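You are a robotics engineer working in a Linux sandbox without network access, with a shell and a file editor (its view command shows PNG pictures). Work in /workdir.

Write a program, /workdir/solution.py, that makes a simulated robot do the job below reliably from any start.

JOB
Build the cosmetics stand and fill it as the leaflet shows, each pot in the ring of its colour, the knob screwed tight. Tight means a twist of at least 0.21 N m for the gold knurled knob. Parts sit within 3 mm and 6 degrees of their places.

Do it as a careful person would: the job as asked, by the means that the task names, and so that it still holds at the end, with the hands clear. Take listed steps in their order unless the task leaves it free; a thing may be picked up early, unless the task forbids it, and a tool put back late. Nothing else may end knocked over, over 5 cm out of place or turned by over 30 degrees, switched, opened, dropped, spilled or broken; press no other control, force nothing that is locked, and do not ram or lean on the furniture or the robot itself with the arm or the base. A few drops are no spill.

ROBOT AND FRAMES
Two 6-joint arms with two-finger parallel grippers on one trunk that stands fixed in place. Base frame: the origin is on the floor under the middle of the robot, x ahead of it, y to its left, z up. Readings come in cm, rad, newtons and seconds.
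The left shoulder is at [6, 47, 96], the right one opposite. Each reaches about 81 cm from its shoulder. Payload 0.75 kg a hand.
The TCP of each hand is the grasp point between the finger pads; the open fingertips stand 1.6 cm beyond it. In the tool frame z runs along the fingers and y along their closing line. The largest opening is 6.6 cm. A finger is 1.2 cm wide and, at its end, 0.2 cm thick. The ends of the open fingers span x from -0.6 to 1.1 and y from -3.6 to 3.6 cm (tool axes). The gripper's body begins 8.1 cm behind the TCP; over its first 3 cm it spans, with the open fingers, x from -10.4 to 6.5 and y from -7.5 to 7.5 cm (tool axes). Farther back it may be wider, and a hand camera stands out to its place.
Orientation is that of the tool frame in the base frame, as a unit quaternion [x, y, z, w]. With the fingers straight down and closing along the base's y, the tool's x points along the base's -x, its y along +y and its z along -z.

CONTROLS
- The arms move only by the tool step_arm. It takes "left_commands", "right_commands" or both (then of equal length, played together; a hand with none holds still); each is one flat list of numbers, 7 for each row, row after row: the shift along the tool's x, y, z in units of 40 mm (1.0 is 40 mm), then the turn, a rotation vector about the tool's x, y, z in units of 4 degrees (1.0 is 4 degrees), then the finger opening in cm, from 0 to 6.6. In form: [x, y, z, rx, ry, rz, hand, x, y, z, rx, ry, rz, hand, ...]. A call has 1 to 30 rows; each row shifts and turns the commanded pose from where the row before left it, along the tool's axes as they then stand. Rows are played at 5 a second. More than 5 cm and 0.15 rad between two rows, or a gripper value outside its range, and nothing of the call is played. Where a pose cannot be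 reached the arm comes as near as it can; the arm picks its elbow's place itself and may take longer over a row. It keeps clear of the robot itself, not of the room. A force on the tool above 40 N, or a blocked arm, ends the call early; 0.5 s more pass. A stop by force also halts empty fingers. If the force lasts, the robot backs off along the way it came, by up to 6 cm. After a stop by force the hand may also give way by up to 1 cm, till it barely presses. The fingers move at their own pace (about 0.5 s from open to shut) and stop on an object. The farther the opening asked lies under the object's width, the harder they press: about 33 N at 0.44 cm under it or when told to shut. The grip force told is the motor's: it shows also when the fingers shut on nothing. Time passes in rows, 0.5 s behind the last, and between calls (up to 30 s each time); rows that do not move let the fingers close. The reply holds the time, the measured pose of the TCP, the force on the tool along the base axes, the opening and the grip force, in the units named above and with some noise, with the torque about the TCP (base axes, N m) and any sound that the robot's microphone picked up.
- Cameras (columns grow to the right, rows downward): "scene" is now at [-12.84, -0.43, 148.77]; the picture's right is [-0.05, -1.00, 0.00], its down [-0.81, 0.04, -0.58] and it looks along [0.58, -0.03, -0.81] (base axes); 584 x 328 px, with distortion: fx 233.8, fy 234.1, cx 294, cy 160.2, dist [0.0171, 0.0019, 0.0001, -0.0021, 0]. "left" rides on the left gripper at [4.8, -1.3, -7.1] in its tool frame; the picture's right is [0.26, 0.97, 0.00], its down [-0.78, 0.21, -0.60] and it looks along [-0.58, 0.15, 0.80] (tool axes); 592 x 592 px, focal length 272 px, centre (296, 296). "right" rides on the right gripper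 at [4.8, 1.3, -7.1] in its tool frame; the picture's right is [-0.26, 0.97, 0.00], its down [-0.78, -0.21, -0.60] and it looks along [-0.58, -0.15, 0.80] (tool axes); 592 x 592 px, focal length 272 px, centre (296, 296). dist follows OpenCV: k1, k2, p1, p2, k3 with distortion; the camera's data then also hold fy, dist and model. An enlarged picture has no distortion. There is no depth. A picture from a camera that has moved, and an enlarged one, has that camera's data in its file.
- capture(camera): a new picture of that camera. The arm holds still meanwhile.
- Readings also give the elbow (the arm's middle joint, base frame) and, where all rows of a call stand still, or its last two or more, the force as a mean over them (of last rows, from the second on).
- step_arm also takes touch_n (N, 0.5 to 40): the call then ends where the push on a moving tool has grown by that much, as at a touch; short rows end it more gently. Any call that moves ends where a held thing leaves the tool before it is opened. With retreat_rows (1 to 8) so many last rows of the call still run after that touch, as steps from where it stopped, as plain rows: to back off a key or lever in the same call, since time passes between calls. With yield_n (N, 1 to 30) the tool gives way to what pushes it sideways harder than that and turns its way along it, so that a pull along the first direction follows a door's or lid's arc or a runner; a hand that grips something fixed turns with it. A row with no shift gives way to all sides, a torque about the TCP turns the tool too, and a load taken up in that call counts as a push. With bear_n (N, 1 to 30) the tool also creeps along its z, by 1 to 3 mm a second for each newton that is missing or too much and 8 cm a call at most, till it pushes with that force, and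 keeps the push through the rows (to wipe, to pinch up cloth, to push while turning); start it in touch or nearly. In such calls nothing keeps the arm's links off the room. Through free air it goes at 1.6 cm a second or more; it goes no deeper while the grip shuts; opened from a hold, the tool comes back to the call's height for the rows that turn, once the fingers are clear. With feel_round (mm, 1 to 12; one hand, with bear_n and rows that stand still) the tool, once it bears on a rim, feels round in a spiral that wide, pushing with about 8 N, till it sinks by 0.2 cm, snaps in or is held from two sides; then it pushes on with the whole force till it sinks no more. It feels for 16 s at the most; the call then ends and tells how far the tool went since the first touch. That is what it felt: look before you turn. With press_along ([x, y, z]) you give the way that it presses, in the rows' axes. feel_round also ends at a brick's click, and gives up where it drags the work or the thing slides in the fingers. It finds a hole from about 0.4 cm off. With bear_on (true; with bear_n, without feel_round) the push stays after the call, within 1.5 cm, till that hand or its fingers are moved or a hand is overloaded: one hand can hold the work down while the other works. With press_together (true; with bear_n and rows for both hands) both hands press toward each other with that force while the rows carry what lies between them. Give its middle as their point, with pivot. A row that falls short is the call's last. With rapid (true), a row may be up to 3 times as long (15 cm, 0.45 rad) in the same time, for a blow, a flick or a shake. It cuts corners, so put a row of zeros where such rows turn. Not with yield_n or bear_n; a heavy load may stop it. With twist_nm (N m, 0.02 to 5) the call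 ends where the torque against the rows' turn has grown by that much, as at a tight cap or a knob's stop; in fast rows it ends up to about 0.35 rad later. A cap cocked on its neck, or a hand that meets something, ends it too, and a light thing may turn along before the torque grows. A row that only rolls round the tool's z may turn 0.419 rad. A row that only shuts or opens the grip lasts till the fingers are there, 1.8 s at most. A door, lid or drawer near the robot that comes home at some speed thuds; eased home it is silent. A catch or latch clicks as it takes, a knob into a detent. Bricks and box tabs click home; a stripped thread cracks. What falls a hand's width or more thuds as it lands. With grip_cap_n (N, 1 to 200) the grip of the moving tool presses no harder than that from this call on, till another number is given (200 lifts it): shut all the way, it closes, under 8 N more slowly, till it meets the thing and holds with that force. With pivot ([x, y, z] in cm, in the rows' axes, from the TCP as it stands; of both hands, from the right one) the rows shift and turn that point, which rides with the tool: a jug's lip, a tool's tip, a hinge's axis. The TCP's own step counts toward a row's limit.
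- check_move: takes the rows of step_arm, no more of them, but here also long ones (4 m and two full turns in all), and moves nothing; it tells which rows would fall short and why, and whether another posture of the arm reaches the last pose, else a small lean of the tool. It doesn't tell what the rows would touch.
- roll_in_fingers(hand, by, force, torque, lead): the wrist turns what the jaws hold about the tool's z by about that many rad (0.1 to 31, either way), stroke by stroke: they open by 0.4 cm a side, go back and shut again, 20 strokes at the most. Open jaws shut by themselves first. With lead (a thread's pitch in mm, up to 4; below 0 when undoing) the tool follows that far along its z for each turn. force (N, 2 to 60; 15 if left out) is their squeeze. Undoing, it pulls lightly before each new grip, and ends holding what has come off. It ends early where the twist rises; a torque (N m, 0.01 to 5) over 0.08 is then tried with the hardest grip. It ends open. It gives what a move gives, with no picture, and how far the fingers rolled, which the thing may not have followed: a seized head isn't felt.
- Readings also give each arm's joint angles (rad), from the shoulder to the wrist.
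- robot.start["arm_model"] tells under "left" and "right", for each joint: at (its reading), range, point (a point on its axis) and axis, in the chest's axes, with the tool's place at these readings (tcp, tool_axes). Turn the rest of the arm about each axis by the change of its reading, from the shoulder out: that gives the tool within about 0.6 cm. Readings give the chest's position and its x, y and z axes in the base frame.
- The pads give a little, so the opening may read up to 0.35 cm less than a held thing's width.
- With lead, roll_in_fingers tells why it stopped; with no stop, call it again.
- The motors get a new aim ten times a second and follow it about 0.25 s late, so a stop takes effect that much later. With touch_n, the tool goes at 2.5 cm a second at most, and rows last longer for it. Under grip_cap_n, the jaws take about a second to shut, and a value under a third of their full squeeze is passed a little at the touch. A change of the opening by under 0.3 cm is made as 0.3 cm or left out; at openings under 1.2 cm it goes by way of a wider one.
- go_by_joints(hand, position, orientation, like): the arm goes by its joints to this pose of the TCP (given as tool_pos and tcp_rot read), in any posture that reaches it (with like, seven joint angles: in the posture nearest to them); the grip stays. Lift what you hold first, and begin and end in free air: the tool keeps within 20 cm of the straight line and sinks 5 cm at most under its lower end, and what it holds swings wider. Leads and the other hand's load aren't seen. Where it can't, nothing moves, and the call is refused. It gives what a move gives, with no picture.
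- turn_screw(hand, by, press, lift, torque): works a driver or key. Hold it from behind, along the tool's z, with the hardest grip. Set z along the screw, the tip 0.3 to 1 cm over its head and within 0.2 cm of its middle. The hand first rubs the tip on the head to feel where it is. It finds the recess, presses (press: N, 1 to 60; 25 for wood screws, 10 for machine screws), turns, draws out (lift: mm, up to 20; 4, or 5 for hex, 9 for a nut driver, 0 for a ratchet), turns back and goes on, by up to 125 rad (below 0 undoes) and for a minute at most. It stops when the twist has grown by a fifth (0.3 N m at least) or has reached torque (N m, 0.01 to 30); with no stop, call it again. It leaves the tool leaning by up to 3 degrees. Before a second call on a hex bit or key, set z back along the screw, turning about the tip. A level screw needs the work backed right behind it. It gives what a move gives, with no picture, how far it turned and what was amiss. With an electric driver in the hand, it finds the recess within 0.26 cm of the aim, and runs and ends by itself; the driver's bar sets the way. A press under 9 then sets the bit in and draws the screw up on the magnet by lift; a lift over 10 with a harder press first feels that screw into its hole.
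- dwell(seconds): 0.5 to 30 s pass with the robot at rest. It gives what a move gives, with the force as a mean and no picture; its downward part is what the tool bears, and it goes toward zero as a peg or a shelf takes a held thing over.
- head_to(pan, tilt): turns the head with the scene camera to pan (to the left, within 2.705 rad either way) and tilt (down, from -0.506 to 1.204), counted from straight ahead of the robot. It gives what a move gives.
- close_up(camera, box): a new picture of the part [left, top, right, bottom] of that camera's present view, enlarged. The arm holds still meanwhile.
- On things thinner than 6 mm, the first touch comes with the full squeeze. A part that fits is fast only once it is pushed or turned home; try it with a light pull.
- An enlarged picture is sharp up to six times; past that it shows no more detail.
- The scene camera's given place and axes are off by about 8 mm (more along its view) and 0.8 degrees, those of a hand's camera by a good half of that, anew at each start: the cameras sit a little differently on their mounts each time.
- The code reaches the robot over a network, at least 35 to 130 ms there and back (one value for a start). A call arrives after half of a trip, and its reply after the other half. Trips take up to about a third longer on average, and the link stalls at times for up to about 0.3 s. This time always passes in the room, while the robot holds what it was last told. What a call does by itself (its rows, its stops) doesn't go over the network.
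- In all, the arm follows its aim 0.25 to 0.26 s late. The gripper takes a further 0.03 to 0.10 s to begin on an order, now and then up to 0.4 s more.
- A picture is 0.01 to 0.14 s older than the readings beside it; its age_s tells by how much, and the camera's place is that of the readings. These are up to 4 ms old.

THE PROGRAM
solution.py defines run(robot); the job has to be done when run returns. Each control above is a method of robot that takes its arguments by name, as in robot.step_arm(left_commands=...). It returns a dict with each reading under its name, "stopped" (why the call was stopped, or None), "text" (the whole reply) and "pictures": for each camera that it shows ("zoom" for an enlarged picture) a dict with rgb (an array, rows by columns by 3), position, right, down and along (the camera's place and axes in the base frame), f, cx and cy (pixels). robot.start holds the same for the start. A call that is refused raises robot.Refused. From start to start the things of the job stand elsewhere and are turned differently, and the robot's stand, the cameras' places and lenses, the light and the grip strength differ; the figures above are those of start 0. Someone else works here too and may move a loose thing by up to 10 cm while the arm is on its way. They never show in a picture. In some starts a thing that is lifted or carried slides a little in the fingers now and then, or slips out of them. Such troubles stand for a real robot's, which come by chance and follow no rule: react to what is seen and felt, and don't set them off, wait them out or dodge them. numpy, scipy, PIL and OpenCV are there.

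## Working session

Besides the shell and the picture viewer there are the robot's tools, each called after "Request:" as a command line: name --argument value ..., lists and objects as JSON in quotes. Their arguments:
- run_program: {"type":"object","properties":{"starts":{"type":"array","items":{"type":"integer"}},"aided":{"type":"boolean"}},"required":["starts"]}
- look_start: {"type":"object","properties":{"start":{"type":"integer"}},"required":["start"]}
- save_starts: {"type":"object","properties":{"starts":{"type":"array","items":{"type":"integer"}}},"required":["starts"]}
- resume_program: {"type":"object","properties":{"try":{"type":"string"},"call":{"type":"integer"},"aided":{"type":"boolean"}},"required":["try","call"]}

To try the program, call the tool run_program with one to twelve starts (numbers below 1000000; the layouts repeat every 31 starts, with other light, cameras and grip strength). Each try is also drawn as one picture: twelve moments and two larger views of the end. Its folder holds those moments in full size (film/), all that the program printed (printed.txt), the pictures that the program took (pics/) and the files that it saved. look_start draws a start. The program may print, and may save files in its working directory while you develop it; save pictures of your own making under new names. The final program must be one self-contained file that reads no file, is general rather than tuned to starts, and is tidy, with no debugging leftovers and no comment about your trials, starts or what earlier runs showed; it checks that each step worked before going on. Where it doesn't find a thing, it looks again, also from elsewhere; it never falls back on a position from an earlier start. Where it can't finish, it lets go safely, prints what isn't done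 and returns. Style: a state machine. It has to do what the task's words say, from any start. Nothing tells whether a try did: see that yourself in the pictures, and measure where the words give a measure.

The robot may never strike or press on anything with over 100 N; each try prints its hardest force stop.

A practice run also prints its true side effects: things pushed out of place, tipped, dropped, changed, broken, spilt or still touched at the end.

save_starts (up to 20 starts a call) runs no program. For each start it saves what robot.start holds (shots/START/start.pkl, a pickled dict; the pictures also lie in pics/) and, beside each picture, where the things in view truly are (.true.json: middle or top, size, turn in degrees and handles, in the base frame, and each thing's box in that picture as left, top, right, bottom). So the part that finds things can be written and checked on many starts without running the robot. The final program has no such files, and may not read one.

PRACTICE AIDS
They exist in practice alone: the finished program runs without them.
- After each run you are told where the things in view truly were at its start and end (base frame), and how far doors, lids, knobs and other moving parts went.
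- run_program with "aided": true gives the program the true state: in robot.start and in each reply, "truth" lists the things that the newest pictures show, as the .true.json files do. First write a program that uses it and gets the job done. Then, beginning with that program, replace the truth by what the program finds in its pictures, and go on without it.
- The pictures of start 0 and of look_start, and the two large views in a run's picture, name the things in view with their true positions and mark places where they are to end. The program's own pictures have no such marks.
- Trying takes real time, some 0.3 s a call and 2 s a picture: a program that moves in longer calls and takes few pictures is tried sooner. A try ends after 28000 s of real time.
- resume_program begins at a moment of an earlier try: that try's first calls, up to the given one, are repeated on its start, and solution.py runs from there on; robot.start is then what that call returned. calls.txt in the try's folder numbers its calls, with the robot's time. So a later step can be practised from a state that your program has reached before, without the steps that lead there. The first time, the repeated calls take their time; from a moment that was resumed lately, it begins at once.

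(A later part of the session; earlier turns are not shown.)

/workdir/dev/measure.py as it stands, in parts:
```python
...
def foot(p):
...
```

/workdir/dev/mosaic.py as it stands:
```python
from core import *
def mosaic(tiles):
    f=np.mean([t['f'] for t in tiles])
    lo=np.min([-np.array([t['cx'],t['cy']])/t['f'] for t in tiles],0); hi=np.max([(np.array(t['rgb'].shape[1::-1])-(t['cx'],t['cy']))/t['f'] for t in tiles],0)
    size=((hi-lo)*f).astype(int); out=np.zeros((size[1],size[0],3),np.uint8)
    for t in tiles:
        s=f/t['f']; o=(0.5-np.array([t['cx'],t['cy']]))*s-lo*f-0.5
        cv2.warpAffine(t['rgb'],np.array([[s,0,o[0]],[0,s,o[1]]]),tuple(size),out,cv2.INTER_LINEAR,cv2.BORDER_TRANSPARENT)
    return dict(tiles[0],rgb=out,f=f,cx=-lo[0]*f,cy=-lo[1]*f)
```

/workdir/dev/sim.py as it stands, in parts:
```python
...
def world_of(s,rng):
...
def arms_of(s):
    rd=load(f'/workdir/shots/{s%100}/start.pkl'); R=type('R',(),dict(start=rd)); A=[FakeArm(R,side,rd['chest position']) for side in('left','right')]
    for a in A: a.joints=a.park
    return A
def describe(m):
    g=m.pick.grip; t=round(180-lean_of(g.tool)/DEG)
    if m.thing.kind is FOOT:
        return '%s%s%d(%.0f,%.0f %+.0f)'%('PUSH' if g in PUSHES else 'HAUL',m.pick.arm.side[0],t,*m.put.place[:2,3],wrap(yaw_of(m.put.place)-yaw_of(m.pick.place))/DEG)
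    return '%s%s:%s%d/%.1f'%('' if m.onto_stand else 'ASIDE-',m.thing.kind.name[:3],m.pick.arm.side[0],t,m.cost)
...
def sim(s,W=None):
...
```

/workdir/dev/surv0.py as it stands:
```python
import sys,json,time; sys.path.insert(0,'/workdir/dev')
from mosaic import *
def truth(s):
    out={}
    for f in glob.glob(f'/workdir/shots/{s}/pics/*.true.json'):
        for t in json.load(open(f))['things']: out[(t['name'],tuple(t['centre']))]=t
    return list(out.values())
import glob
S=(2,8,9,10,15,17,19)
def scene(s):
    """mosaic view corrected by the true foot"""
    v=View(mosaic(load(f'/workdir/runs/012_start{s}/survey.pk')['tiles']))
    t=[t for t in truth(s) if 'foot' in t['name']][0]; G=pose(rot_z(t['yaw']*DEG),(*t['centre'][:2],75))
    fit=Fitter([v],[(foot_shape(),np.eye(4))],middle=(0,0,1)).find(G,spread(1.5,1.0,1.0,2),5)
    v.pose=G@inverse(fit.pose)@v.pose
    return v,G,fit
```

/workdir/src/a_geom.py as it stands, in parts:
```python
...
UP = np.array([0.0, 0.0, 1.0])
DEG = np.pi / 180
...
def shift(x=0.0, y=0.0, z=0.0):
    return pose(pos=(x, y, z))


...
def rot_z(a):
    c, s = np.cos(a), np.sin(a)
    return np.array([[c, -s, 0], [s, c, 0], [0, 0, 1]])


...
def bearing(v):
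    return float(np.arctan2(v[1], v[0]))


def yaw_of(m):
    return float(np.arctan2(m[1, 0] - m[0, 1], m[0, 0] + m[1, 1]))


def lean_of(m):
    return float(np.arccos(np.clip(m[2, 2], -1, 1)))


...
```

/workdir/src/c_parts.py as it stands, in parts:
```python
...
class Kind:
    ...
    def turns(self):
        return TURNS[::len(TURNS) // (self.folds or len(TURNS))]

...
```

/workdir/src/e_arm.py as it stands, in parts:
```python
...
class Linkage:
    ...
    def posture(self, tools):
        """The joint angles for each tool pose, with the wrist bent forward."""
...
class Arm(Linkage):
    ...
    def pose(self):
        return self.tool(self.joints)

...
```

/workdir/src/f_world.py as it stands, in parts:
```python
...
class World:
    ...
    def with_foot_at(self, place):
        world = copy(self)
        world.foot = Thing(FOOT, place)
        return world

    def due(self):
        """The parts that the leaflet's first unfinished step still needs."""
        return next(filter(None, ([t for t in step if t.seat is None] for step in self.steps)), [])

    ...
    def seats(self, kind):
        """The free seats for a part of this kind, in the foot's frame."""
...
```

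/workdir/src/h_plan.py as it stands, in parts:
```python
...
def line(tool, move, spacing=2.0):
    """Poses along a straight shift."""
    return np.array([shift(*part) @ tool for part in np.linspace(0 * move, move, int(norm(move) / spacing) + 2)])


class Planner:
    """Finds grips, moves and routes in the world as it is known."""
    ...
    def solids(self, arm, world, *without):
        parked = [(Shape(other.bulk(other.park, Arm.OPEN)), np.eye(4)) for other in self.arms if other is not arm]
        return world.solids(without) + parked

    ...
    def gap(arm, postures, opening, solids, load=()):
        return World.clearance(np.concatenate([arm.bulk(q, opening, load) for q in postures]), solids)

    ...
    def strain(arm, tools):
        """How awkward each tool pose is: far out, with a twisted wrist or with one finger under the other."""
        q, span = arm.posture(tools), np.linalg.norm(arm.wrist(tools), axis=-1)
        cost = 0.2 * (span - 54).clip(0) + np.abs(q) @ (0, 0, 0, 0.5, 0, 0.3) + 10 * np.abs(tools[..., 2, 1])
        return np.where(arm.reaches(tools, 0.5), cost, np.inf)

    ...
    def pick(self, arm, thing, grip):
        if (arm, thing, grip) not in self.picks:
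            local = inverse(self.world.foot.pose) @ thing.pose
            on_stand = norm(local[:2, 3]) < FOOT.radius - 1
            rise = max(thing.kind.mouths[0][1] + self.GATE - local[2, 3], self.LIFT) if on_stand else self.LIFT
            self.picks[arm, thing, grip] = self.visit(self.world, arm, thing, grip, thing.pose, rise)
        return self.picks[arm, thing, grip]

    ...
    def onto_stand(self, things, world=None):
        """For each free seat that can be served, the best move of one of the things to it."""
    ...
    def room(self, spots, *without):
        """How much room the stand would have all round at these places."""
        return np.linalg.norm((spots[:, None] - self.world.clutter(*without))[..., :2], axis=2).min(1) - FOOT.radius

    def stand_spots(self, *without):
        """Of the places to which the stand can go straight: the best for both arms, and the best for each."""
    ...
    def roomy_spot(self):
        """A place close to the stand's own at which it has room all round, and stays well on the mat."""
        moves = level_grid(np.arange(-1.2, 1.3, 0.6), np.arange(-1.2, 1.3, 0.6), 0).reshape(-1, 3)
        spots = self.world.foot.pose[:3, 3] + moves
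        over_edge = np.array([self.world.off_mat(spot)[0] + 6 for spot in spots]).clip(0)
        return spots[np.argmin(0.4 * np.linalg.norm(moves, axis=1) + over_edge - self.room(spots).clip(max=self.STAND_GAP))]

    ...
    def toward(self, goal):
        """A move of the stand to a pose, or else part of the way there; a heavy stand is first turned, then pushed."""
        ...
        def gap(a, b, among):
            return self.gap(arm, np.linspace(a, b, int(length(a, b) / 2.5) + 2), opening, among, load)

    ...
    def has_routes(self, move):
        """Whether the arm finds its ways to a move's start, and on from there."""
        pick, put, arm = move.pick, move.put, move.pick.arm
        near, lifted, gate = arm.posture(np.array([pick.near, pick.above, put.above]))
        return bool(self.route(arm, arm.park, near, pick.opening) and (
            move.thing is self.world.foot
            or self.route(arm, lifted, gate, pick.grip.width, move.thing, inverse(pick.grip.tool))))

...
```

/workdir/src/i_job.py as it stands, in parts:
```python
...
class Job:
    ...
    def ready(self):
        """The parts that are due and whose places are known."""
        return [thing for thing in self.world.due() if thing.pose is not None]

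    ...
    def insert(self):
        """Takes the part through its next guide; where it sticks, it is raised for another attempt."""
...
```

```bash
cd /workdir && sed -n 331,630p src/i_job.py; cat dev/hooks.py dev/sim.py dev/tr.sh dev/seg.sh dev/vf.py dev/ed.py
```

```text
    def bring_down(self, height):
        """Lowers the hand to a height, or till its load stands."""
        arm = self.arm
        arm.glide(-UP * (0.5 * Arm.SLACK + max(arm.pose[2, 3] - height - 0.5, 0)), step=0.5)
        for _ in range(8):
            before = arm.pose[2, 3]
            if before < height + 0.1:
                return
            arm.glide(-UP * 0.4, step=0.3)
            if before - arm.pose[2, 3] < 0.15 and before < height + 0.8:
                return

    def pick(self):
        visit, arm, thing = self.move.pick, self.arm, self.thing
        known, lying = inverse(thing.pose) @ visit.place, lean_of(thing.pose) > 1
        self.approach(visit)
        view = arm.look(apply(thing.pose, thing.kind.outline), 2.0)
        fit = self.sight(arm, [view], thing, spread(0.6, 0.1 if thing.kind is DIVIDER else 0.4, 2,
                                                    5 if thing.kind.folds or lying else 0))
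        if fit.match < self.SEEN:
            self.doubt(thing)
            thing.pose = Finder(self.world, arm.look(), [arm.screen()]).find(thing, self.SEEN + 0.1)
            if thing.pose is None:
                raise Trouble(f"the {thing.kind.name} is not where it was")
            self.way_out, self.setbacks = None, self.setbacks + 1
            return State.CHOOSE
        distance, angle = apart(thing.pose, fit.pose)
        thing.pose = fit.pose
        if distance > 1.2 or angle > 9 * DEG:
            self.way_out, self.setbacks = None, self.setbacks + 1
            return State.CHOOSE
        visit.place = thing.pose @ known
        self.grasp(visit)
        self.way_out = shift(z=visit.rise) @ arm.pose
        if thing.kind is KNOB and self.move.onto_stand and apart(self.held, self.goal())[0] < 1.2:
            return State.SCREW
        arm.draw(UP * visit.rise)
        self.way_out = None
        self.check_grip()
        return State.CARRY

    def carry(self):
        self.go(self.arm, self.arm.posture(self.move.put.above))
        self.way_out = self.move.put.above
        self.check_grip()
        return State.LINE_UP if self.move.onto_stand else State.SET_DOWN

    def measure(self, doubt):
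        """Finds how the part lies in the hand, and where the stand is."""
        arm, thing = self.arm, self.thing
        points = apply(self.held, thing.kind.outline)
        views = [arm.look(), arm.look(np.r_[points, points - UP * 2], 0.5)]
        thing.pose = self.held
        fit = self.sight(arm, views, thing, spread(doubt, doubt, 12 * doubt))
        if fit.match < Finder.SURE:
            for x, z, turn in product((-0.8, 0, 0.8), (-0.8, 0, 0.8, 1.6), (-0.25, 0, 0.25)):
                thing.pose = arm.pose @ shift(x, 0, z + 0.8) @ pose(rot_y(turn)) @ shift(z=-0.8) @ self.hold
                other = self.sight(arm, views, thing, spread(0.25, 0.25, 4))
                if other.match > fit.match + 0.05 and other.count > 0.5 * fit.count:
                    fit = other
        thing.pose = self.held
        if fit.match < self.SEEN:
            raise Trouble(f"the {thing.kind.name} is not to be seen in the hand")
        thing.pose, self.hold = fit.pose, inverse(arm.pose) @ fit.pose
        if self.move.onto_stand:
            self.sight_stand(arm, views, spread(2 * doubt, 0.1, 0.2, 12 * doubt))
            for host in self.world.parts:
                if (host.kind, thing.kind) in ((COLUMN, DIVIDER), (TRAY, LIPSTICK)):
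                    self.sight_seat(arm, views, host, host.seat, spread(0.05, 0, 0, 1))

    def sight_seat(self, arm, views, thing, seat, doubt):
        """Puts a part on the stand, as near to a seat as the views show it."""
        foot = self.world.foot.pose
        thing.seat, thing.pose = None, foot @ seat
        fit = self.sight(arm, views, thing, doubt)
        found = inverse(foot) @ fit.pose if fit.match > self.SEEN else seat
        thing.seat = upright(found, seat[2, 3])
        return fit

    def seat(self):
        """The seat that the held part is to take, in the foot's frame."""
        wanted = inverse(self.world.foot.pose) @ self.move.put.place
        return min(self.world.seats(self.thing.kind), key=lambda seat: apart(seat, wanted)[0])

    def goal(self):
        """The pose that the held part is to take."""
        place = self.world.foot.pose @ self.seat() if self.move.onto_stand else self.move.put.place
        return self.thing.kind.turned_like(place, self.held)

    def height(self):
        """How far the held part is over its goal."""
        return (self.held - self.goal())[2, 3]

    def lead(self, x):
        """A frame in the part at x along its seat, and its goal, which leaves that end of the part some room."""
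        goal = self.goal()
        frame = inverse(goal) @ self.world.foot.pose @ self.seat() @ shift(x) if x else np.eye(4)
        return frame, goal @ frame @ shift(-np.sign(x) * (0.1 + self.guide * (0.15 + 0.1 * self.attempts)))

    def aside(self, x):
        """The level shift that brings the held part's point at x over its goal."""
        frame, goal = self.lead(x)
        return (goal - self.held @ frame)[:3, 3] * (1, 1, 0)

    def lower(self, height, step, x=0.0):
        """Takes the held part down to a height over its goal, and tells whether it gets there."""
        lag = 0.0
        while self.height() > height + 0.1 and lag < 0.75:
            before = self.height()
            down = min(before - height + 0.05, 3.0)
            self.arm.glide(self.aside(x) * 0.7 * (down > 1.5) - UP * down, step=step)
            lag += 0.95 * down - (before - self.height())
        return self.height() < height + 0.2

    def line_up(self):
        """Holds the part squarely over its first guide, unless it has come to lie otherwise in the hand."""
        kind, self.guide = self.thing.kind, 0
        x, over = kind.mouths[0][0], shift(z=kind.depth + 0.7)
        self.measure(0.3)
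        for room in (1.4, 1.9, 1.9):
            distance, angle = apart(self.hold, inverse(self.move.put.grip.tool))
            if distance > 0.6 or angle > 5 * DEG:
                return State.REPLAN
            frame, goal = self.lead(x)
            self.arm.settle(self.hold @ frame, over @ goal, kind.play)
            self.measure(0.1)
            frame, goal = self.lead(x)
            miss = inverse(over @ goal) @ self.held @ frame
            if norm(miss[:3, 3] / kind.play) < room and lean_of(miss) < 1.5 * DEG:
                break
        return State.INSERT

    def enter(self, x, top):
        """Lowers the held part into a guide that begins this high over its seat, and tells whether it is seen in it."""
        inside = max(top - 0.6, self.thing.kind.drop)
        if self.guide and not self.lower(top + 0.4, 1.0, x):
            return False
        if not self.lower(inside, 0.3, x):
            self.arm.feel(3, 4)
            if self.height() > top - 0.15 or not self.lower(inside, 0.3, x):
                return False
        self.measure(0.15)
        return self.height() < inside + 0.25 and apart(self.held, self.goal())[1] < 4 * DEG

    def insert(self):
        """Takes the part through its next guide; where it sticks, it is raised for another attempt."""
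        kind = self.thing.kind
        x, mouth = kind.mouths[self.guide]
        if self.enter(x, mouth - kind.level):
            if self.guide + 1 < len(kind.mouths):
                self.guide += 1
                return State.INSERT
            if self.lower(kind.drop + 0.5, 1.0, x) and self.lower(kind.drop, 0.3, x):
                return State.SCREW if kind is KNOB else State.RELEASE
        self.attempts += 1
        if self.attempts % 4 == 0:
            raise Trouble(f"the {kind.name} does not go in")
        self.arm.draw(UP * max(mouth - kind.level + 1.2 - self.height(), 1.0), step=0.7)
        self.check_grip()
        if not self.guide:
            return State.LINE_UP
        self.measure(0.3)
        self.arm.glide(self.aside(x) * 1.5 - UP * Arm.SLACK)
        return State.INSERT

    def replan(self):
        """Finds a goal for the part as it lies in the hand: its seat, or else a place on the mat."""
        move, self.way_out = self.move, None
        self.thing.pose = self.held
        grip = Grip(inverse(self.hold), move.pick.grip.width, 0.0)
        may_seat = self.thing.failures[move.pick.grip] < 2 and self.setbacks <= self.PATIENCE
        self.move = self.planner.from_hand(move, grip, may_seat) or move
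        if self.move is move:
            raise Trouble(f"there is no place for the {self.thing.kind.name}")
        return State.CARRY

    def set_down(self):
        with suppress(Trouble):
            self.measure(0.3)
        self.arm.settle(self.hold, shift(z=1.0) @ self.goal(), (0.5, 0.5, 0.4), rounds=3)
        self.lower(-0.05, 0.4)
        return State.RELEASE

    def regrip(self, angle):
        """Lets the knob go, turns the wrist back to an angle, sees how high the knob is and grips it again."""
        arm, knob, grip = self.arm, self.thing, self.move.put.grip
        height = self.height()
        knob.pose, self.hold = self.held, None
        arm.grip(grip.width + 2)
        arm.roll(angle)
        views = [arm.look(), arm.look(apply(knob.pose, KNOB.outline), 1.5)]
        self.sight_stand(arm, views, spread(0.3, 0.1, 0.2, 2))
        knob.pose = self.world.foot.pose @ shift(z=KNOB.level + height)
        fit = self.sight(arm, views, knob, spread(0.03, 0.15))
        if fit.match < self.SEEN:
            raise Trouble("the knob is not to be seen on the post")
        knob.pose = fit.pose
        off = (knob.pose @ grip.tool - arm.pose)[:3, 3]
        if norm(off[:2]) > 0.4 or abs(off[2]) > 1.2:
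            raise Trouble("the hand has left the knob's middle")
        if abs(off[2]) > 0.2:
            arm.glide(UP * off[2], step=0.3)
        self.hold = inverse(arm.pose) @ knob.pose
        arm.grip(0.0)
        self.check_grip()

    def screw(self):
        """Turns the knob down by one stroke of the wrist: pressed on till the thread has it, slowly near its seat."""
        arm, before, seated = self.arm, self.height(), False
        if before > KNOB.drop - 0.15:
            arm.roll(Arm.STROKE, 0.25, twist_nm=0.2, bear_n=4)
            arm.glide(UP * 0.5 * Arm.SLACK)
        elif before > 0.2:
            arm.roll(Arm.STROKE, twist_nm=0.2)
        else:
            seated = not arm.roll(Arm.STROKE, 0.09, twist_nm=0.12)
        self.regrip(0.0 if seated else -Arm.STROKE)
        self.setbacks += before - self.height() < 0.02
        return State.TIGHTEN if seated else State.SCREW

    def tighten(self):
        """Turns the seated knob on in small steps, till two readings show that it is well over tight."""
        twists = [0.0]
        for angle in np.arange(1, 26) * 0.04:
            self.arm.roll(angle, 0.021)
            twists = sorted([*twists, self.arm.twist])
            if twists[-2] > 1.5 * self.TIGHT:
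                break
        if twists[-2] < 1.2 * self.TIGHT:
            raise Trouble("the knob does not get tight")
        return State.RELEASE

    def release(self):
        """Lets the part go, and looks whether it stays where it should."""
        arm, thing, onto_stand = self.arm, self.thing, self.move.onto_stand
        seat, thing.pose = onto_stand and self.seat(), self.goal()
        self.let_go(self.move.put)
        views = [arm.look(), arm.look(apply(thing.pose, thing.kind.outline), 1.0)]
        if onto_stand:
            self.sight_stand(arm, views, spread(0.3, 0.1, 0.2, 1.5))
        yaw = 4 * bool(thing.kind.folds)
        loose = self.sight(arm, views, thing, spread(0.3, 0.3, 3, yaw))
        if onto_stand:
            fit = self.sight_seat(arm, views, thing, seat, spread(0.15, 0.04, 0.5, yaw))
            distance, angle = apart(seat, thing.seat)
            if fit.match > max(self.SEEN, 0.78 * loose.match) and distance < 0.27 and angle < 5 * DEG:
                self.setbacks = 0
                return State.SURVEY
        thing.seat, thing.pose = None, loose.pose if loose.match > self.SEEN else None
        if onto_stand or thing.pose is None:
            raise Trouble(f"the {thing.kind.name} is not in its place")
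        return State.SURVEY

    # ---- when a step has not worked

    def recover(self):
        """Gets the working hand clear, with the part if it still has it."""
        for arm in self.arms:
            arm.call("dwell", seconds=0.5)
        if not self.calibrated:
            return State.STOW
        if self.failed in (State.HAUL, State.PUSH, State.PICK, State.CARRY, State.LINE_UP, State.INSERT, State.RELEASE):
            self.thing.failures[self.move.pick.grip] += 1
        if self.hold is not None and self.thing is self.world.foot:
            self.bring_down((self.world.foot.pose @ self.move.pick.grip.tool)[2, 3])
            self.let_go(self.move.put)
        elif self.hold is not None and self.failed in (State.SCREW, State.TIGHTEN):
            self.thing.pose, self.hold = self.held, None
        elif self.hold is not None and self.has_slipped:
            if self.failed is State.INSERT:
                return State.RELEASE
            self.hold = self.thing.pose = None
        if self.way_out is not None:
            way_out, self.way_out = self.way_out, None
            if self.hold is None:
                self.arm.grip(self.move.pick.opening)
            self.arm.glide((way_out - self.arm.pose)[:3, 3] + UP * Arm.SLACK, step=1.0)
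        return State.SURVEY

    def give_up(self):
        """Lets what is still in a hand down till it stands, before the hand opens."""
        if self.hold is not None:
            with suppress(Trouble):
                self.arm.glide(UP * (TABLE - self.arm.pose[2, 3]), touch_n=6)
            self.arm.grip(min(self.arm.width + 1.5, Arm.OPEN))
            self.hold = None
            self.arm.glide(UP * 15)
        self.park()

    def finish(self):
        self.park()


def run(robot):
    Job(robot).run()


# ---- dev hooks: tracing, snapshots, resume
import pickle, os, time, sys
_T0=time.time()
class Proxy:
    def __init__(s,robot,n=0): s.r=robot; s.n=n; s.start=robot.start; s.Refused=robot.Refused; s.last=dict(robot.start); s.last.setdefault('time',-1)
    def __getattr__(s,k):
        def f(**a):
            s.n+=1; r=getattr(s.r,k)(**a); s.last=r if 'time' in r else s.last; return r
        return f
_KINDS=[FOOT]+[k for st in LEAFLET for k in st]
def _key(o):
    for i,k in enumerate(_KINDS):
        if o is k: return ('kind',i)
        if o is k.shape: return ('shape',i)
        if type(o) is Grip and o in PUSHES: return ('push',PUSHES.index(o))
        if type(o) is Grip:
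            for j,g in enumerate(k.grips):
                if o is g: return ('grip',i,j)
class _P(pickle.Pickler):
    def persistent_id(s,o):
        if type(o) is Proxy: return ('robot',)
        if type(o) in (Kind,Shape,Grip): return _key(o)
        if isinstance(o,type) and o.__module__==Job.__module__: return ('cls',o.__name__)
class _U(pickle.Unpickler):
    def persistent_load(s,p):
        if p[0]=='robot': return s.robot
        if p[0]=='cls': return globals()[p[1]]
        if p[0]=='push': return PUSHES[p[1]]
        k=_KINDS[p[1]]
        return k if p[0]=='kind' else k.shape if p[0]=='shape' else k.grips[min(p[2],len(k.grips)-1)]
_log=open('trace.txt','w') if os.getcwd().startswith('/workdir/runs') else None
def T(*a):
    if _log: print(*a,file=_log,flush=True)
def _r(x,n=2): return np.round(np.asarray(x,float),n).tolist()
def _desc(m):
    t=round(180-lean_of(m.pick.grip.tool)/DEG)
    if m.thing.kind is FOOT: return 'HAUL %s%d to (%.0f,%.0f) %+.0f'%(m.pick.arm.side[0],t,*m.put.place[:2,3],wrap(yaw_of(m.put.place)-yaw_of(m.pick.place))/DEG)
    return '%s%s %s%d cost %.1f from %s lean %d'%('' if m.onto_stand else 'ASIDE ',m.thing.kind.name,m.pick.arm.side[0],t,m.cost,_r(m.pick.place[:3,3],1),lean_of(m.pick.place)/DEG)
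_n=[0]
def _wrap_fit(name):
    orig=getattr(Job,name)
    def f(self,arm,views,*a,**k):
        th=a[0] if name=='sight' else self.world.foot; before=th.pose
        bodies=[(th.kind.shape,np.eye(4))] if name=='sight' else self.world.stand()
        others=(self.world.screens([th]) if name=='sight' else [(t.kind.shape,t.pose) for t in self.world.loose if t.pose is not None])+[arm.screen()]
        fit=None
        try:
            fit=orig(self,arm,views,*a,**k); return fit
        finally:
            _n[0]+=1; P=fit.pose if fit else before; st=step_between(before,P,apply(before,th.kind.middle))
            T('   fit%03d'%_n[0],th.kind.name,'m%.2f n%d'%(fit.match,fit.count) if fit else 'FAILED','moved',_r(st[:3]),_r(st[3:]/DEG,1),'doubt mm',_r(fit.doubt[:3]*10) if fit else '')
            os.makedirs('fits',exist_ok=True)
            with open('fits/%03d.pk'%_n[0],'wb') as o:
                _P(o).dump(dict(views=[(cv2.imencode('.png',v.rgb)[1],v.f,v.centre,v.pose,arm.pose) for v in views],name=th.kind.name,bodies=bodies,others=others[:-1] and [(s,p) for s,p in others if _key(s)],width=arm.width,side=arm.side,before=before,pose=P,match=fit and fit.match))
    setattr(Job,name,f)
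_wrap_fit('sight'); _wrap_fit('sight_stand')
_settle=Arm.settle
def settle(self,frame,target,play,*a,**k):
    n=self.robot.n; r=_settle(self,frame,target,play,*a,**k); m=inverse(target)@self.pose@frame
    T('   settle',r,'rounds',self.robot.n-n,'miss',_r(m[:3,3]),_r(vector_of(m[:3,:3])/DEG,1)); return r
Arm.settle=settle
_job=[None]
_glide=Arm.glide
def glide(self,*m,**k):
    a=self.pose; _glide(self,*m,**k); j=_job[0]; ex=''
    if j.hold is not None and j.move.onto_stand:
        d=inverse(j.goal())@j.held; ex='rel goal %s %s'%(_r(d[:3,3]),_r(vector_of(d[:3,:3])/DEG,1))
    T('   glide c%d'%self.robot.n,_r(sum(m)),'got',_r((self.pose-a)[:3,3]),'F',_r(self.robot.last[self.side+'_wrist_force'],0),'w',self.width,ex)
Arm.glide=glide
_steer=Arm.steer
def steer(self,t,**k):
    a=self.joints
    try: _steer(self,t,**k)
    finally: T('   steer c%d'%self.robot.n,'miss',_r((self.pose-t)[:3,3]),_r(vector_of((inverse(t)@self.pose)[:3,:3])/DEG,1),'dq',_r(self.joints-a,3),'F',_r(self.robot.last[self.side+'_wrist_force'],0))
Arm.steer=steer
_feel=Arm.feel
def feel(self,*a):
    try: _feel(self,*a)
    finally:
        j=_job[0]; d=inverse(j.goal())@j.held; t=self.robot.last['text']
        T('   feel c%d t%.0f'%(self.robot.n,self.robot.last['time']),'rel goal %s %s'%(_r(d[:3,3]),_r(vector_of(d[:3,:3])/DEG,1)),'F',_r(self.robot.last[self.side+'_wrist_force'],0),t.split('time:')[0].replace(chr(10),' ')[:400],'|',t.split(chr(10))[-1][:300])
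Arm.feel=feel
_roll=Arm.roll
def roll(self,a,*p,**k):
    r=_roll(self,a,*p,**k); j=_job[0]
    T('   roll c%d t%.0f'%(self.robot.n,self.robot.last['time']),_r(a),k,r,'q',_r(self.joints[5]),'twist',_r(self.twist),'F',_r(self.robot.last[self.side+'_wrist_force'],0),'h',_r(j.height()) if j.hold is not None else '',self.robot.last['stopped'] or '', *[v for k,v in self.robot.last.items() if 'sound' in k or 'hear' in k]); return r
Arm.roll=roll
_grip=Arm.grip
def grip(self,o,**k):
    a=self.pose; _grip(self,o,**k); T('   grip',o,'->',self.width,self.robot.last[self.side+'_grip_force'],'tool moved',_r((self.pose-a)[:3,3]))
Arm.grip=grip
def _wrap_state(st):
    name=st.name.lower(); orig=getattr(Job,name)
    def f(self):
        if self._depth: return orig(self)
        os.makedirs('snap',exist_ok=True)
        with open('snap/%04d_%s.pk'%(self.robot.n,st.name),'wb') as o:
            hw=self.head and self.head.whole
            if hw: hw._gaps=None; hw.tone=hw.slope=hw.facing=None
            _P(o).dump(dict(vars(self)))
        T('%s c%d t%.0f real%.0f'%(st.name,self.robot.n,self.robot.last['time'],time.time()-_T0),_desc(self.move) if name in('pick','haul','push') else '')
        if OPT.get('stop') and OPT['stop'](self,st): return None
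        self._depth=1
        try: return orig(self)
        except Trouble as e:
            T('  TROUBLE',e); raise
        finally: self._depth=0
    setattr(Job,name,f)
Job._depth=0
for _s in State: _wrap_state(_s)
OPT={}
if os.path.exists('/workdir/dev/opt.py'): exec(open('/workdir/dev/opt.py').read())
def run(robot):
    px=Proxy(robot)
    if robot.start.get('time',9)>0.5:
        f=OPT['resume']; px.n=int(os.path.basename(f)[:4]); u=_U(open(f,'rb')); u.robot=px; d=u.load()
        job=Job.__new__(Job); vars(job).update(dict(calibrated=True,failed=None,setbacks=0,guide=0,attempts=0)); vars(job).update(d); vars(job.world).setdefault('mirages',[]); job._depth=0; _job[0]=job
        for t in job.world.parts+[job.world.foot]: vars(t).setdefault('failures',Counter())
        T('resumed',f,'time',px.last['time'])
        for a in job.arms: a.take_readings(robot.start) if a.side+'_tool_pos' in robot.start else None
        if OPT.get('patch'): OPT['patch'](job)
        job.run(State[OPT.get('state') or os.path.basename(f)[5:-3]])
    else:
        job=_job[0]=Job(px); job.run()
    T('END c%d t%.0f real%.0f'%(px.n,px.last['time'],time.time()-_T0))
"""offline planner test on the true layouts"""
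from surv0 import *
def world_of(s,rng):
    flip=s//100*np.pi/2; s%=100
    T=truth(s); W=World()
    def named(n): 
        out=[]
        for t in T:
            if (t['name'].endswith(n) or n=='tray' and n in t['name']) and all(norm(np.subtract(t['centre'],o['centre']))>.5 for o in out): out.append(t)
        return out
    dv=sorted(named('divider'),key=lambda t:-t['centre'][1]); a=(dv[0]['yaw']*DEG+np.pi/2)%np.pi-np.pi/2
    a=bearing(np.subtract(dv[0]['centre'],dv[-1]['centre']))-np.pi/2
    W.mat=pose(rot_z(a),np.r_[dv[0]['centre'][:2],75]-rot_z(a)@RACKS[0])
    f=named('foot')[0]; W.foot.pose=pose(rot_z(f['yaw']*DEG),(*f['centre'][:2],75))
    W.rings=dict(zip([p.colour for p in POTS],rng.permutation(4)))
    for kind in dict.fromkeys(t.kind for t in W.parts):
        ths=[t for t in W.parts if t.kind is kind]; tr=named(kind.name)
        for k,th in enumerate(ths):
            if kind is DIVIDER: th.pose=W.holders(kind)[k]; continue
            if k<len(tr):
                t=tr[k]; c=np.array(t['centre'])
                if t['tilt']>60: rot=rot_z(t['yaw']*DEG+flip)@rot_y(t['tilt']*DEG)
                elif t['tilt']>2: rot=rot_of(np.cross(UP,W.off_mat(c)[1])*t['tilt']*DEG)@rot_z(t['yaw']*DEG)
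                else: rot=rot_z(t['yaw']*DEG)
                th.pose=pose(rot,c-rot[:,2]*kind.height/2)
            elif kind is WASHER: th.pose=W.holders(kind)[0]
            else:
                at={DISH:(-11,35,0),KNOB:(-13,10,0),TRAY:(12,33,0),COLUMN:(-12,-11,0),SPACER:(2,-12,0)}.get(kind,(0,-35,0))
                th.pose=W.mat@shift(*at)
                while W.crowded(kind,th.pose) and False: th.pose=shift(y=1)@th.pose
    return W
class FakeArm(Arm):
    joints=None
def arms_of(s):
    rd=load(f'/workdir/shots/{s%100}/start.pkl'); R=type('R',(),dict(start=rd)); A=[FakeArm(R,side,rd['chest position']) for side in('left','right')]
    for a in A: a.joints=a.park
    return A
def describe(m):
    g=m.pick.grip; t=round(180-lean_of(g.tool)/DEG)
    if m.thing.kind is FOOT:
        return '%s%s%d(%.0f,%.0f %+.0f)'%('PUSH' if g in PUSHES else 'HAUL',m.pick.arm.side[0],t,*m.put.place[:2,3],wrap(yaw_of(m.put.place)-yaw_of(m.pick.place))/DEG)
    return '%s%s:%s%d/%.1f'%('' if m.onto_stand else 'ASIDE-',m.thing.kind.name[:3],m.pick.arm.side[0],t,m.cost)
def go(W,A,arm,tool,opening):
    r=Planner(W,A).route(arm,arm.joints,arm.posture(tool),opening)
    if not r: raise Trouble('no way')
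def sim(s,W=None):
    rng=np.random.default_rng(s); W=W or world_of(s,rng); A=arms_of(s); out=[]; t0=time.time(); tr=0
    while W.due() and len(out)<45:
        ready=[t for t in W.due() if t.pose is not None]
        if not ready: out.append('UNKNOWN '+W.due()[0].kind.name); break
        t=time.time(); m=Planner(W,A).next_move(ready); t=time.time()-t
        if not m: out.append('STUCK '+str([(t.kind.name,t.pose[:3,3].round(0).tolist(),round(lean_of(t.pose)/DEG)) for t in ready])); break
        out.append(describe(m)+('[%.0fs]'%t if t>4 else '')); arm=m.pick.arm; th=m.thing; t=time.time()
        try:
            if th is W.foot: W.foot.pose=m.put.place@inverse(m.pick.place)@W.foot.pose
            else:
                th.pose=shift(z=-th.kind.drop*m.onto_stand)@m.put.place
                if m.onto_stand: th.seat=min(W.seats(th.kind),key=lambda x:apart(W.foot.pose@x,m.put.place)[0])
            arm.joints=arm.posture(shift(*m.put.back)@m.put.tool); go(W,A,arm,arm.tool(arm.park),m.put.opening)
        except Trouble as e:
            out.append('TROUBLE '+str(e)); break
        tr+=time.time()-t
    print(s,'%.0fs(route %.0f)'%(time.time()-t0,tr),len(out),' '.join(out),flush=True)
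    return W
if __name__=='__main__':
    for s in sys.argv[1:]: sim(int(s))
#!/bin/sh
# tr.sh RUN [pattern]: short trace
f=$(ls -d /workdir/runs/$1*/trace.txt | head -1); grep -E "${2:-^PICK|^HAUL|^PUSH|TROUBLE|^END|^REPLAN|^SEARCH}" $f | cut -c1-170
#!/bin/sh
# seg.sh RUN from_call to_call : trace between two state lines
f=$(ls -d /workdir/runs/$1*/trace.txt | head -1)
awk -v a=$2 -v b=$3 '/^[A-Z]/{c=substr($2,2)+0} c>=a&&c<=b{print}' $f | sed 's/doubt mm.*//; s/ real[0-9]*//; s/, / /g; s/rel goal/rel/' | cut -c1-${4:-150}
"""vf.py RUN fit numbers... -> v/a.png overlays ('raw' flag: no overlay)"""
import sys,os,glob; sys.path.insert(0,'/workdir/dev')
import core; from core import *
exec(open('/workdir/dev/hooks.py').read().split('_log=open')[0])
def rundir(r): return glob.glob('/workdir/runs/%s*'%r)[0]
def loadfit(r,n):
    d=_U(open(rundir(r)+'/fits/%03d.pk'%n,'rb')).load(); vs=[]
    for png,f,c,P,tool in d['views']:
        v=view_of(cv2.imdecode(png,1),f,c,P); v.tool=tool; vs.append(v)
    d['views']=vs; d['screen']=(Shape(Linkage(1 if d['side']=='left' else -1,(0,0,96)).fingers(d['width'])),vs[0].tool); return d
def loadsnap(f):
    u=_U(open(f,'rb')); u.robot=None; return u.load()
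import json
def loadpic(f):
    j=json.load(open(f[:-4]+'.json')); j['rgb']=cv2.imread(f)[...,::-1].copy(); return j
def overviews(r):
    fs=sorted(glob.glob(rundir(r)+'/pics/*_zoom.png'),key=lambda f:int(os.path.basename(f).split('_')[0])); out=[]; cur=[]
    for f in fs:
        j=json.load(open(f[:-4]+'.json'))
        if j['position'][2]>140:
            cur.append(f)
            if len(cur)==6: out.append(cur); cur=[]
    return out
def overview(fs,corr):
    v=View(stitched([loadpic(f) for f in fs])); v.pose=corr@v.pose; return v
if __name__=='__main__':
    ims=[]; args=sys.argv[2:]; raw='raw' in args; last='z' in args; g=[float(a[1:]) for a in args if a[0]=='g']
    for n in map(int,[a for a in args if a.isdigit()]):
        d=loadfit(sys.argv[1],n)
        for v in d['views'][-1:] if last else d['views']:
            im=(255*(v.rgb/255.)**(g[0] if g else .6)).astype(np.uint8)
            if not raw: im=overlay(v,[(s,d['pose']@m) for s,m in d['bodies']],d['others']+[d['screen']],7,im=im)
            ims.append(label(im,'%d %s %.2f'%(n,d['name'],d['match'] or 0)))
    sheet(ims,'/workdir/v/a.png',3 if len(ims)>4 or len(ims)==3 else 2,w=520 if len(ims)>4 else None)
def sub(f,a,b,n=1):
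    f=f if f.startswith('/') else '/workdir/src/'+f
    s=open(f).read(); assert a in s,(f,a); open(f,'w').write(s.replace(a,b) if n==0 else s.replace(a,b,n))
def between(f,a,b,new):
    f=f if f.startswith('/') else '/workdir/src/'+f
    s=open(f).read(); i=s.index(a); j=s.index(b,i) if b else len(s); open(f,'w').write(s[:i]+new+s[j:])
```

```bash
cd /workdir/dev && (python3 sim.py 13 15 > /tmp/s1.txt 2>&1 & python3 sim.py 19 0 > /tmp/s2.txt 2>&1; wait; cat /tmp/s1.txt /tmp/s2.txt); cat p3.py; cat p4.py; cat core.py | head -40
```

```text
13 6s(route 1) 12 HAULl30(46,3 +0) col:l57/2.5 yel:l30/1.7 gre:l42/2.0 HAULl30(43,1 +0) pur:r30/0.6 blu:r30/1.7 div:r40/1.7 div:r40/1.8 HAULl30(43,1 -97) div:r40/2.2 STUCK [('divider', [60.0, -3.0, 75.0], 0)]
15 27s(route 0) 8 HAULl30(37,5 +0) col:r57/4.5 yel:l30/1.1 HAULr30(35,1 +0) pur:r30/1.8 HAULl30(35,1 -30)[8s] gre:r30/3.5 STUCK [('blue pot', [21.0, -18.0, 76.0], 89)]
19 11s(route 1) 12 HAULl30(39,0 +0) col:l57/2.4 gre:r30/1.7 blu:r30/1.9 yel:l30/2.0 HAULl30(39,1 -60) pur:r20/3.3 div:r40/1.9 div:r32/2.1 HAULr30(39,1 +97) div:r32/2.3 STUCK [('divider', [55.0, -8.0, 75.0], 0)]
0 21s(route 2) 25 col:r65/3.8 yel:r30/0.1 HAULl45(42,-2 +0) pur:r30/1.7 blu:r30/1.8 HAULr30(42,-3 -60)[4s] gre:r30/2.9 div:r32/2.0 div:r32/3.9 ASIDE-lip:r25/0.4 HAULr30(42,-3 +97) HAULr30(42,-3 +30) div:r32/1.9 div:r40/2.1 tra:l35/4.4 lip:r35/0.7 lip:r35/1.1 lip:r35/1.5 lip:r35/3.4 spa:r35/0.8 dis:l28/4.5 was:l30/4.7 PUSHl40(44,-14 +0) ASIDE-kno:r30/2.5 kno:r0/0.5
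import vf
from sim import *
d=vf.loadsnap(glob.glob(vf.rundir(sys.argv[1])+'/snap/'+sys.argv[2]+'*')[0]); W=d['world']; A=arms_of(0)
for th in W.due():
    if th.pose is None: continue
    print(th.kind.name,th.pose[:3,3].round(1),'axis',th.pose[:3,2].round(2),'mat',W.mat[:2,3].round(1),'foot',W.foot.pose[:2,3].round(1))
    P=Planner(W,A)
    for gi,g in enumerate(th.kind.grips):
        for a in A:
            tools=th.pose@th.kind.turns@g.tool
            st=np.maximum(P.strain(a,tools),P.strain(a,shift(z=4)@tools)); k=st.argmin()
            v=P.pick(a,th,g)
            gap=P.gap(a,a.posture(line(tools[k],UP*4)),g.width,P.solids(a,W,th)) if st[k]<99 else -9
            put=[P.put(W,a,th,g,s) for s in W.seats(th.kind)]
            rests=[r for r in P.rests(th,False)]
            nr=sum(bool(P.visit(W,a,th,g,r,4)) for r in rests)
            if st[k]<99: print(' grip',gi,'tilt',round(180-lean_of(g.tool)/DEG),a.side[0],'strain %.1f gap %.2f'%(st[k],gap),'q',a.posture(tools[k]).round(1),'pick',v and round(v.cost,1),'put',[p and round(p.cost,1) for p in put],'upright rests',nr,'/',len(rests))
import vf
from sim import *
d=vf.loadsnap(glob.glob(vf.rundir(sys.argv[1])+'/snap/'+sys.argv[2]+'*')[0]); W=d['world']; A=arms_of(0)
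th=W.due()[0]; P=Planner(W,A); start=th.pose
for r in P.rests(th,True):
    if lean_of(r)<1: continue
    th.pose=start
    m=P.move(th,lambda arm,grip:P.visit(W,arm,th,grip,r,4),False)
    th.pose=r; Q=Planner(W,A); o=[]
    for gi,g in enumerate(th.kind.grips):
        for a in A:
            v=Q.pick(a,th,g)
            if v: o.append('%s%d:%.1f'%(a.side[0],round(180-lean_of(g.tool)/DEG),v.cost))
    print(r[:3,3].round(0),r[:3,2].round(1),m and describe(m),' '.join(o),'->',[describe(x) for x in Q.onto_stand([th])])
import glob as _g
for _f in sorted(_g.glob('/workdir/src/*.py')):
    exec(compile(open(_f).read(),_f,'exec'),globals())
import pickle
def load(f): return pickle.load(open(f,'rb'))
def overlay(view,bodies,others=(),spacing=4,col=(255,0,255),im=None,scale=1):
    if im is None:
        im=(255*(view.rgb/255.)**0.8).astype(np.uint8)
        if scale!=1: im=cv2.resize(im,None,fx=scale,fy=scale,interpolation=cv2.INTER_CUBIC)
    p,t=visible_edges(view,bodies,others,spacing)
    if len(p):
        for u in view.project(p)[0]:
            u=(u+0.5)*scale-0.5
            cv2.circle(im,(int(u[0]*16),int(u[1]*16)),12,col,-1,cv2.LINE_AA,4)
    return im
def sheet(ims,f,cols=3,w=None):
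    if w: ims=[cv2.resize(i,(w,int(i.shape[0]*w/i.shape[1])),interpolation=cv2.INTER_AREA) for i in ims]
    H=max(i.shape[0] for i in ims); W=max(i.shape[1] for i in ims)
    M=np.zeros(((len(ims)+cols-1)//cols*H,min(cols,len(ims))*W,3),np.uint8)
    for k,i in enumerate(ims): M[k//cols*H:k//cols*H+i.shape[0],k%cols*W:k%cols*W+i.shape[1]]=i
    cv2.imwrite(f,M[...,::-1])
def label(im,t):
    cv2.putText(im,t,(4,16),0,0.55,(0,0,0),3); cv2.putText(im,t,(4,16),0,0.55,(255,255,0),1); return im
def view_of(rgb,f,centre,P):
    return View(dict(rgb=rgb,f=f,cx=centre[0]+.5,cy=centre[1]+.5,right=P[:3,0],down=P[:3,1],along=P[:3,2],position=P[:3,3]))
np.set_printoptions(suppress=True,linewidth=170)
```

```bash
cd /workdir/dev && cat > p8.py <<'E'
from sim import *
s=int(sys.argv[1]); W=sim(s); A=arms_of(s); P=Planner(W,A); ready=W.due()
here=W.foot.pose
print('foot',here[:3,3].round(1),yaw_of(here)/DEG,'seats',[round(bearing((here@x)[:3,3]-here[:3,3])/DEG) for x in W.seats(ready[0].kind)],'room',P.room(here[None,:3,3]),'roomy',P.roomy_spot().round(1),'spots',np.round(P.stand_spots(),1))
print('pick',[(a.side[0],round(180-lean_of(g.tool)/DEG),(P.pick(a,ready[0],g) or 0) and round(P.pick(a,ready[0],g).cost,1)) for g in ready[0].kind.grips for a in A])
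for spot in [P.roomy_spot()]+list(np.unique(P.stand_spots(),axis=0)):
  for turn in np.arange(-150,181,30):
    goal=pose(rot_z(turn*DEG)@here[:3,:3],spot)
    ms=P.onto_stand(ready,W.with_foot_at(goal))
    if ms:
        m=P.toward(goal)
        print(spot.round(1),turn,[describe(m) for m in ms],m and describe(m), m and P.has_routes(m))
E
python3 p8.py 13 > /tmp/s1.txt & python3 p8.py 19 > /tmp/s2.txt; wait; cat /tmp/s1.txt /tmp/s2.txt
```

```text
13 6s(route 1) 12 HAULl30(46,3 +0) col:l57/2.5 yel:l30/1.7 gre:l42/2.0 HAULl30(43,1 +0) pur:r30/0.6 blu:r30/1.7 div:r40/1.7 div:r40/1.8 HAULl30(43,1 -97) div:r40/2.2 STUCK [('divider', [60.0, -3.0, 75.0], 0)]
foot [42.9  1.2 75. ] -99.49999999999999 seats [-9] room [4.95441109] roomy [42.9  1.2 75. ] spots [[42.9 -0.3 75. ]
 [42.9  8.7 75. ]
 [42.9 -7.8 75. ]]
pick [('l', 40, 0), ('r', 40, 0), ('l', 50, 0), ('r', 50, 0), ('l', 32, 0), ('r', 32, 0), ('l', 60, 0), ('r', 60, 0)]
19 11s(route 1) 12 HAULl30(39,0 +0) col:l57/2.4 gre:r30/1.7 blu:r30/1.9 yel:l30/2.0 HAULl30(39,1 -60) pur:r20/3.3 div:r40/1.9 div:r32/2.1 HAULr30(39,1 +97) div:r32/2.3 STUCK [('divider', [55.0, -8.0, 75.0], 0)]
foot [38.9  0.9 75. ] -52.50000000000013 seats [127] room [3.2379439] roomy [38.9  0.9 75. ] spots [[37.4  0.3 75. ]
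 [37.4  7.8 75. ]
 [37.4  0.3 75. ]]
pick [('l', 40, 0), ('r', 40, 0), ('l', 50, 0), ('r', 50, 0), ('l', 32, 0), ('r', 32, 0), ('l', 60, 0), ('r', 60, 0)]
```

```bash
cd /workdir/dev && cat > p9.py <<'E'
from sim import *
s=int(sys.argv[1]); W=world_of(s,np.random.default_rng(s)); A=arms_of(s)
for th in W.parts:
    if lean_of(th.pose)<1: continue
    print(th.kind.name,th.pose[:3,3].round(1),'axis',th.pose[:3,2].round(2),'mat',W.mat[:2,3].round(1),'foot',W.foot.pose[:2,3].round(1))
    P=Planner(W,A)
    for gi,g in enumerate(th.kind.grips):
        for a in A:
            tools=th.pose@th.kind.turns@g.tool
            st=np.maximum(P.strain(a,tools),P.strain(a,shift(z=4)@tools)); k=st.argmin()
            v=P.pick(a,th,g)
            if st[k]<99:
                ks=np.where(st<99)[0]
                gaps=[P.gap(a,a.posture(line(tools[k],UP*4)),g.width,P.solids(a,W,th)) for k in ks]
                print(' grip',gi,'tilt',round(180-lean_of(g.tool)/DEG),a.side[0],'strain %.1f gap %.2f'%(st.min(),max(gaps)),'q',a.posture(tools[st.argmin()]).round(1),'pick',v and round(v.cost,1))
E
python3 p9.py 15; ls /workdir/shots/15/pics
```

```text
blue pot [ 21.3 -18.5  76. ] axis [-0.12  0.99  0.02] mat [41.2  6.6] foot [37.6  7.8]
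 grip 0 tilt 30 l strain 4.0 gap -2.95 q [-1.2  0.9  1.5 -2.3  0.4 -0.9] pick None
 grip 0 tilt 30 r strain 0.3 gap -3.24 q [ 1.3  1.   1.3 -0.3  1.8 -0.3] pick None
 grip 1 tilt 20 l strain 6.5 gap -4.23 q [-1.2  1.   1.5 -2.5  0.7 -0.9] pick None
 grip 2 tilt 42 l strain 3.8 gap -0.97 q [-1.2  0.9  1.4 -1.4  0.3 -1.7] pick None
 grip 2 tilt 42 r strain 0.2 gap -1.30 q [ 1.3  0.9  1.5 -0.3  1.6 -0.3] pick None
 grip 4 tilt 52 l strain 1.0 gap -0.20 q [-1.3  0.9  1.3 -0.3  0.3 -2.8] pick None
 grip 4 tilt 52 r strain 0.2 gap -0.20 q [ 1.3  0.8  1.6 -0.3  1.4 -0.3] pick None
 grip 5 tilt 55 l strain 3.7 gap 0.07 q [-1.2  1.   1.1 -0.7  0.6 -2.5] pick None
 grip 5 tilt 55 r strain 0.2 gap 0.07 q [ 1.3  0.7  1.7 -0.2  1.3 -0.3] pick None
 grip 6 tilt 45 l strain 3.8 gap -0.48 q [-1.2  0.9  1.3 -1.2  0.4 -2. ] pick None
 grip 6 tilt 45 r strain 0.2 gap -0.48 q [ 1.3  0.8  1.5 -0.3  1.5 -0.3] pick None
 grip 7 tilt 62 l strain 4.0 gap -0.29 q [-1.2  1.   1.  -0.5  0.8 -2.7] pick None
 grip 7 tilt 62 r strain 0.2 gap 0.08 q [ 1.2  0.6  1.8 -0.2  1.2 -0.3] pick None
 grip 8 tilt 45 l strain 3.5 gap 0.02 q [-1.2  0.9  1.3 -1.2  0.4  1.1] pick None
 grip 8 tilt 45 r strain 3.4 gap 0.02 q [ 1.2  0.9  1.4 -0.2  1.6  2.6] pick None
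 grip 9 tilt 55 l strain 0.2 gap 0.07 q [-1.3  0.9  1.2 -0.2  0.4  0.3] pick None
 grip 9 tilt 55 r strain 1.0 gap 0.07 q [ 1.3  0.7  1.7 -0.2  1.3  2.8] pick None
 grip 10 tilt 75 r strain 0.2 gap 0.13 q [ 1.2  0.5  1.9 -0.1  0.9 -0.4] pick None
 grip 11 tilt 90 r strain 0.2 gap 0.30 q [ 1.1  0.4  2.1  0.   0.6 -0.6] pick None
 grip 12 tilt 90 r strain 0.8 gap 0.30 q [1.1 0.4 2.1 0.  0.6 2.6] pick None
 grip 13 tilt 110 r strain 3.5 gap 0.54 q [ 0.9  0.4  2.2  0.8  0.6 -1.5] pick None
 grip 14 tilt 110 r strain 3.5 gap -0.53 q [0.9 0.4 2.2 0.8 0.6 1.6] pick None
 grip 15 tilt 125 r strain 1.8 gap 0.14 q [ 0.9  0.4  2.5  1.9  0.5 -2.7] pick None
 grip 16 tilt 125 r strain 1.1 gap -1.44 q [0.9 0.4 2.5 1.9 0.5 0.5] pick None
000_left.json
000_left.png
000_left.true.json
000_right.json
000_right.png
000_right.true.json
000_scene.json
000_scene.png
000_scene.true.json
```

```bash
cd /workdir && python3 - <<'E'
import sys; sys.path.insert(0,'dev')
from surv0 import *
for t in truth(15):
    if 'pot' in t['name'] or 'lip' in t['name']: print(t)
E
cat dev/surv0.py
```

```text
{'name': 'small green pot', 'centre': [35.1, -23.8, 77.1], 'size': [4.0, 4.0, 4.2], 'yaw': -42.0, 'tilt': 0, 'foot_top_z': [75.0, 79.2]}
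{'name': 'red lipstick', 'centre': [42.0, -30.8, 78.6], 'size': [2.0, 2.0, 7.2], 'yaw': -105.0, 'tilt': 0, 'foot_top_z': [75.0, 82.2]}
{'name': 'small blue pot', 'centre': [21.0, -16.4, 76.0], 'size': [4.0, 4.0, 4.2], 'yaw': 97.0, 'tilt': 89, 'foot_top_z': [73.1, 78.8]}
{'name': 'red lipstick', 'centre': [41.6, -17.8, 78.6], 'size': [2.0, 2.0, 7.2], 'yaw': -83.0, 'tilt': 0, 'foot_top_z': [75.0, 82.2], 'box': [0, 177, 46, 208]}
{'name': 'small yellow pot', 'centre': [35.3, -8.1, 77.1], 'size': [4.0, 4.0, 4.2], 'yaw': 53.0, 'tilt': 0, 'foot_top_z': [75.0, 79.2], 'box': [65, 126, 128, 174]}
{'name': 'red lipstick', 'centre': [25.7, -29.8, 78.6], 'size': [2.0, 2.0, 7.2], 'yaw': -109.0, 'tilt': 0, 'foot_top_z': [75.0, 82.2]}
{'name': 'small purple pot', 'centre': [29.3, -36.9, 76.1], 'size': [4.0, 4.0, 4.2], 'yaw': -149.0, 'tilt': 0, 'foot_top_z': [74.0, 78.2]}
{'name': 'red lipstick', 'centre': [53.1, -25.6, 78.6], 'size': [2.0, 2.0, 7.2], 'yaw': 157.0, 'tilt': 0, 'foot_top_z': [75.0, 82.2]}
{'name': 'cream lipstick tray', 'centre': [50.0, 38.1, 76.3], 'size': [14.4, 14.4, 2.6], 'yaw': 103.0, 'tilt': 0, 'foot_top_z': [75.0, 77.6], 'box': [413, 281, 482, 328]}
import sys,json,time; sys.path.insert(0,'/workdir/dev')
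from mosaic import *
def truth(s):
    out={}
    for f in glob.glob(f'/workdir/shots/{s}/pics/*.true.json'):
        for t in json.load(open(f))['things']: out[(t['name'],tuple(t['centre']))]=t
    return list(out.values())
import glob
S=(2,8,9,10,15,17,19)
def scene(s):
    """mosaic view corrected by the true foot"""
    v=View(mosaic(load(f'/workdir/runs/012_start{s}/survey.pk')['tiles']))
    t=[t for t in truth(s) if 'foot' in t['name']][0]; G=pose(rot_z(t['yaw']*DEG),(*t['centre'][:2],75))
    fit=Fitter([v],[(foot_shape(),np.eye(4))],middle=(0,0,1)).find(G,spread(1.5,1.0,1.0,2),5)
    v.pose=G@inverse(fit.pose)@v.pose
    return v,G,fit
```

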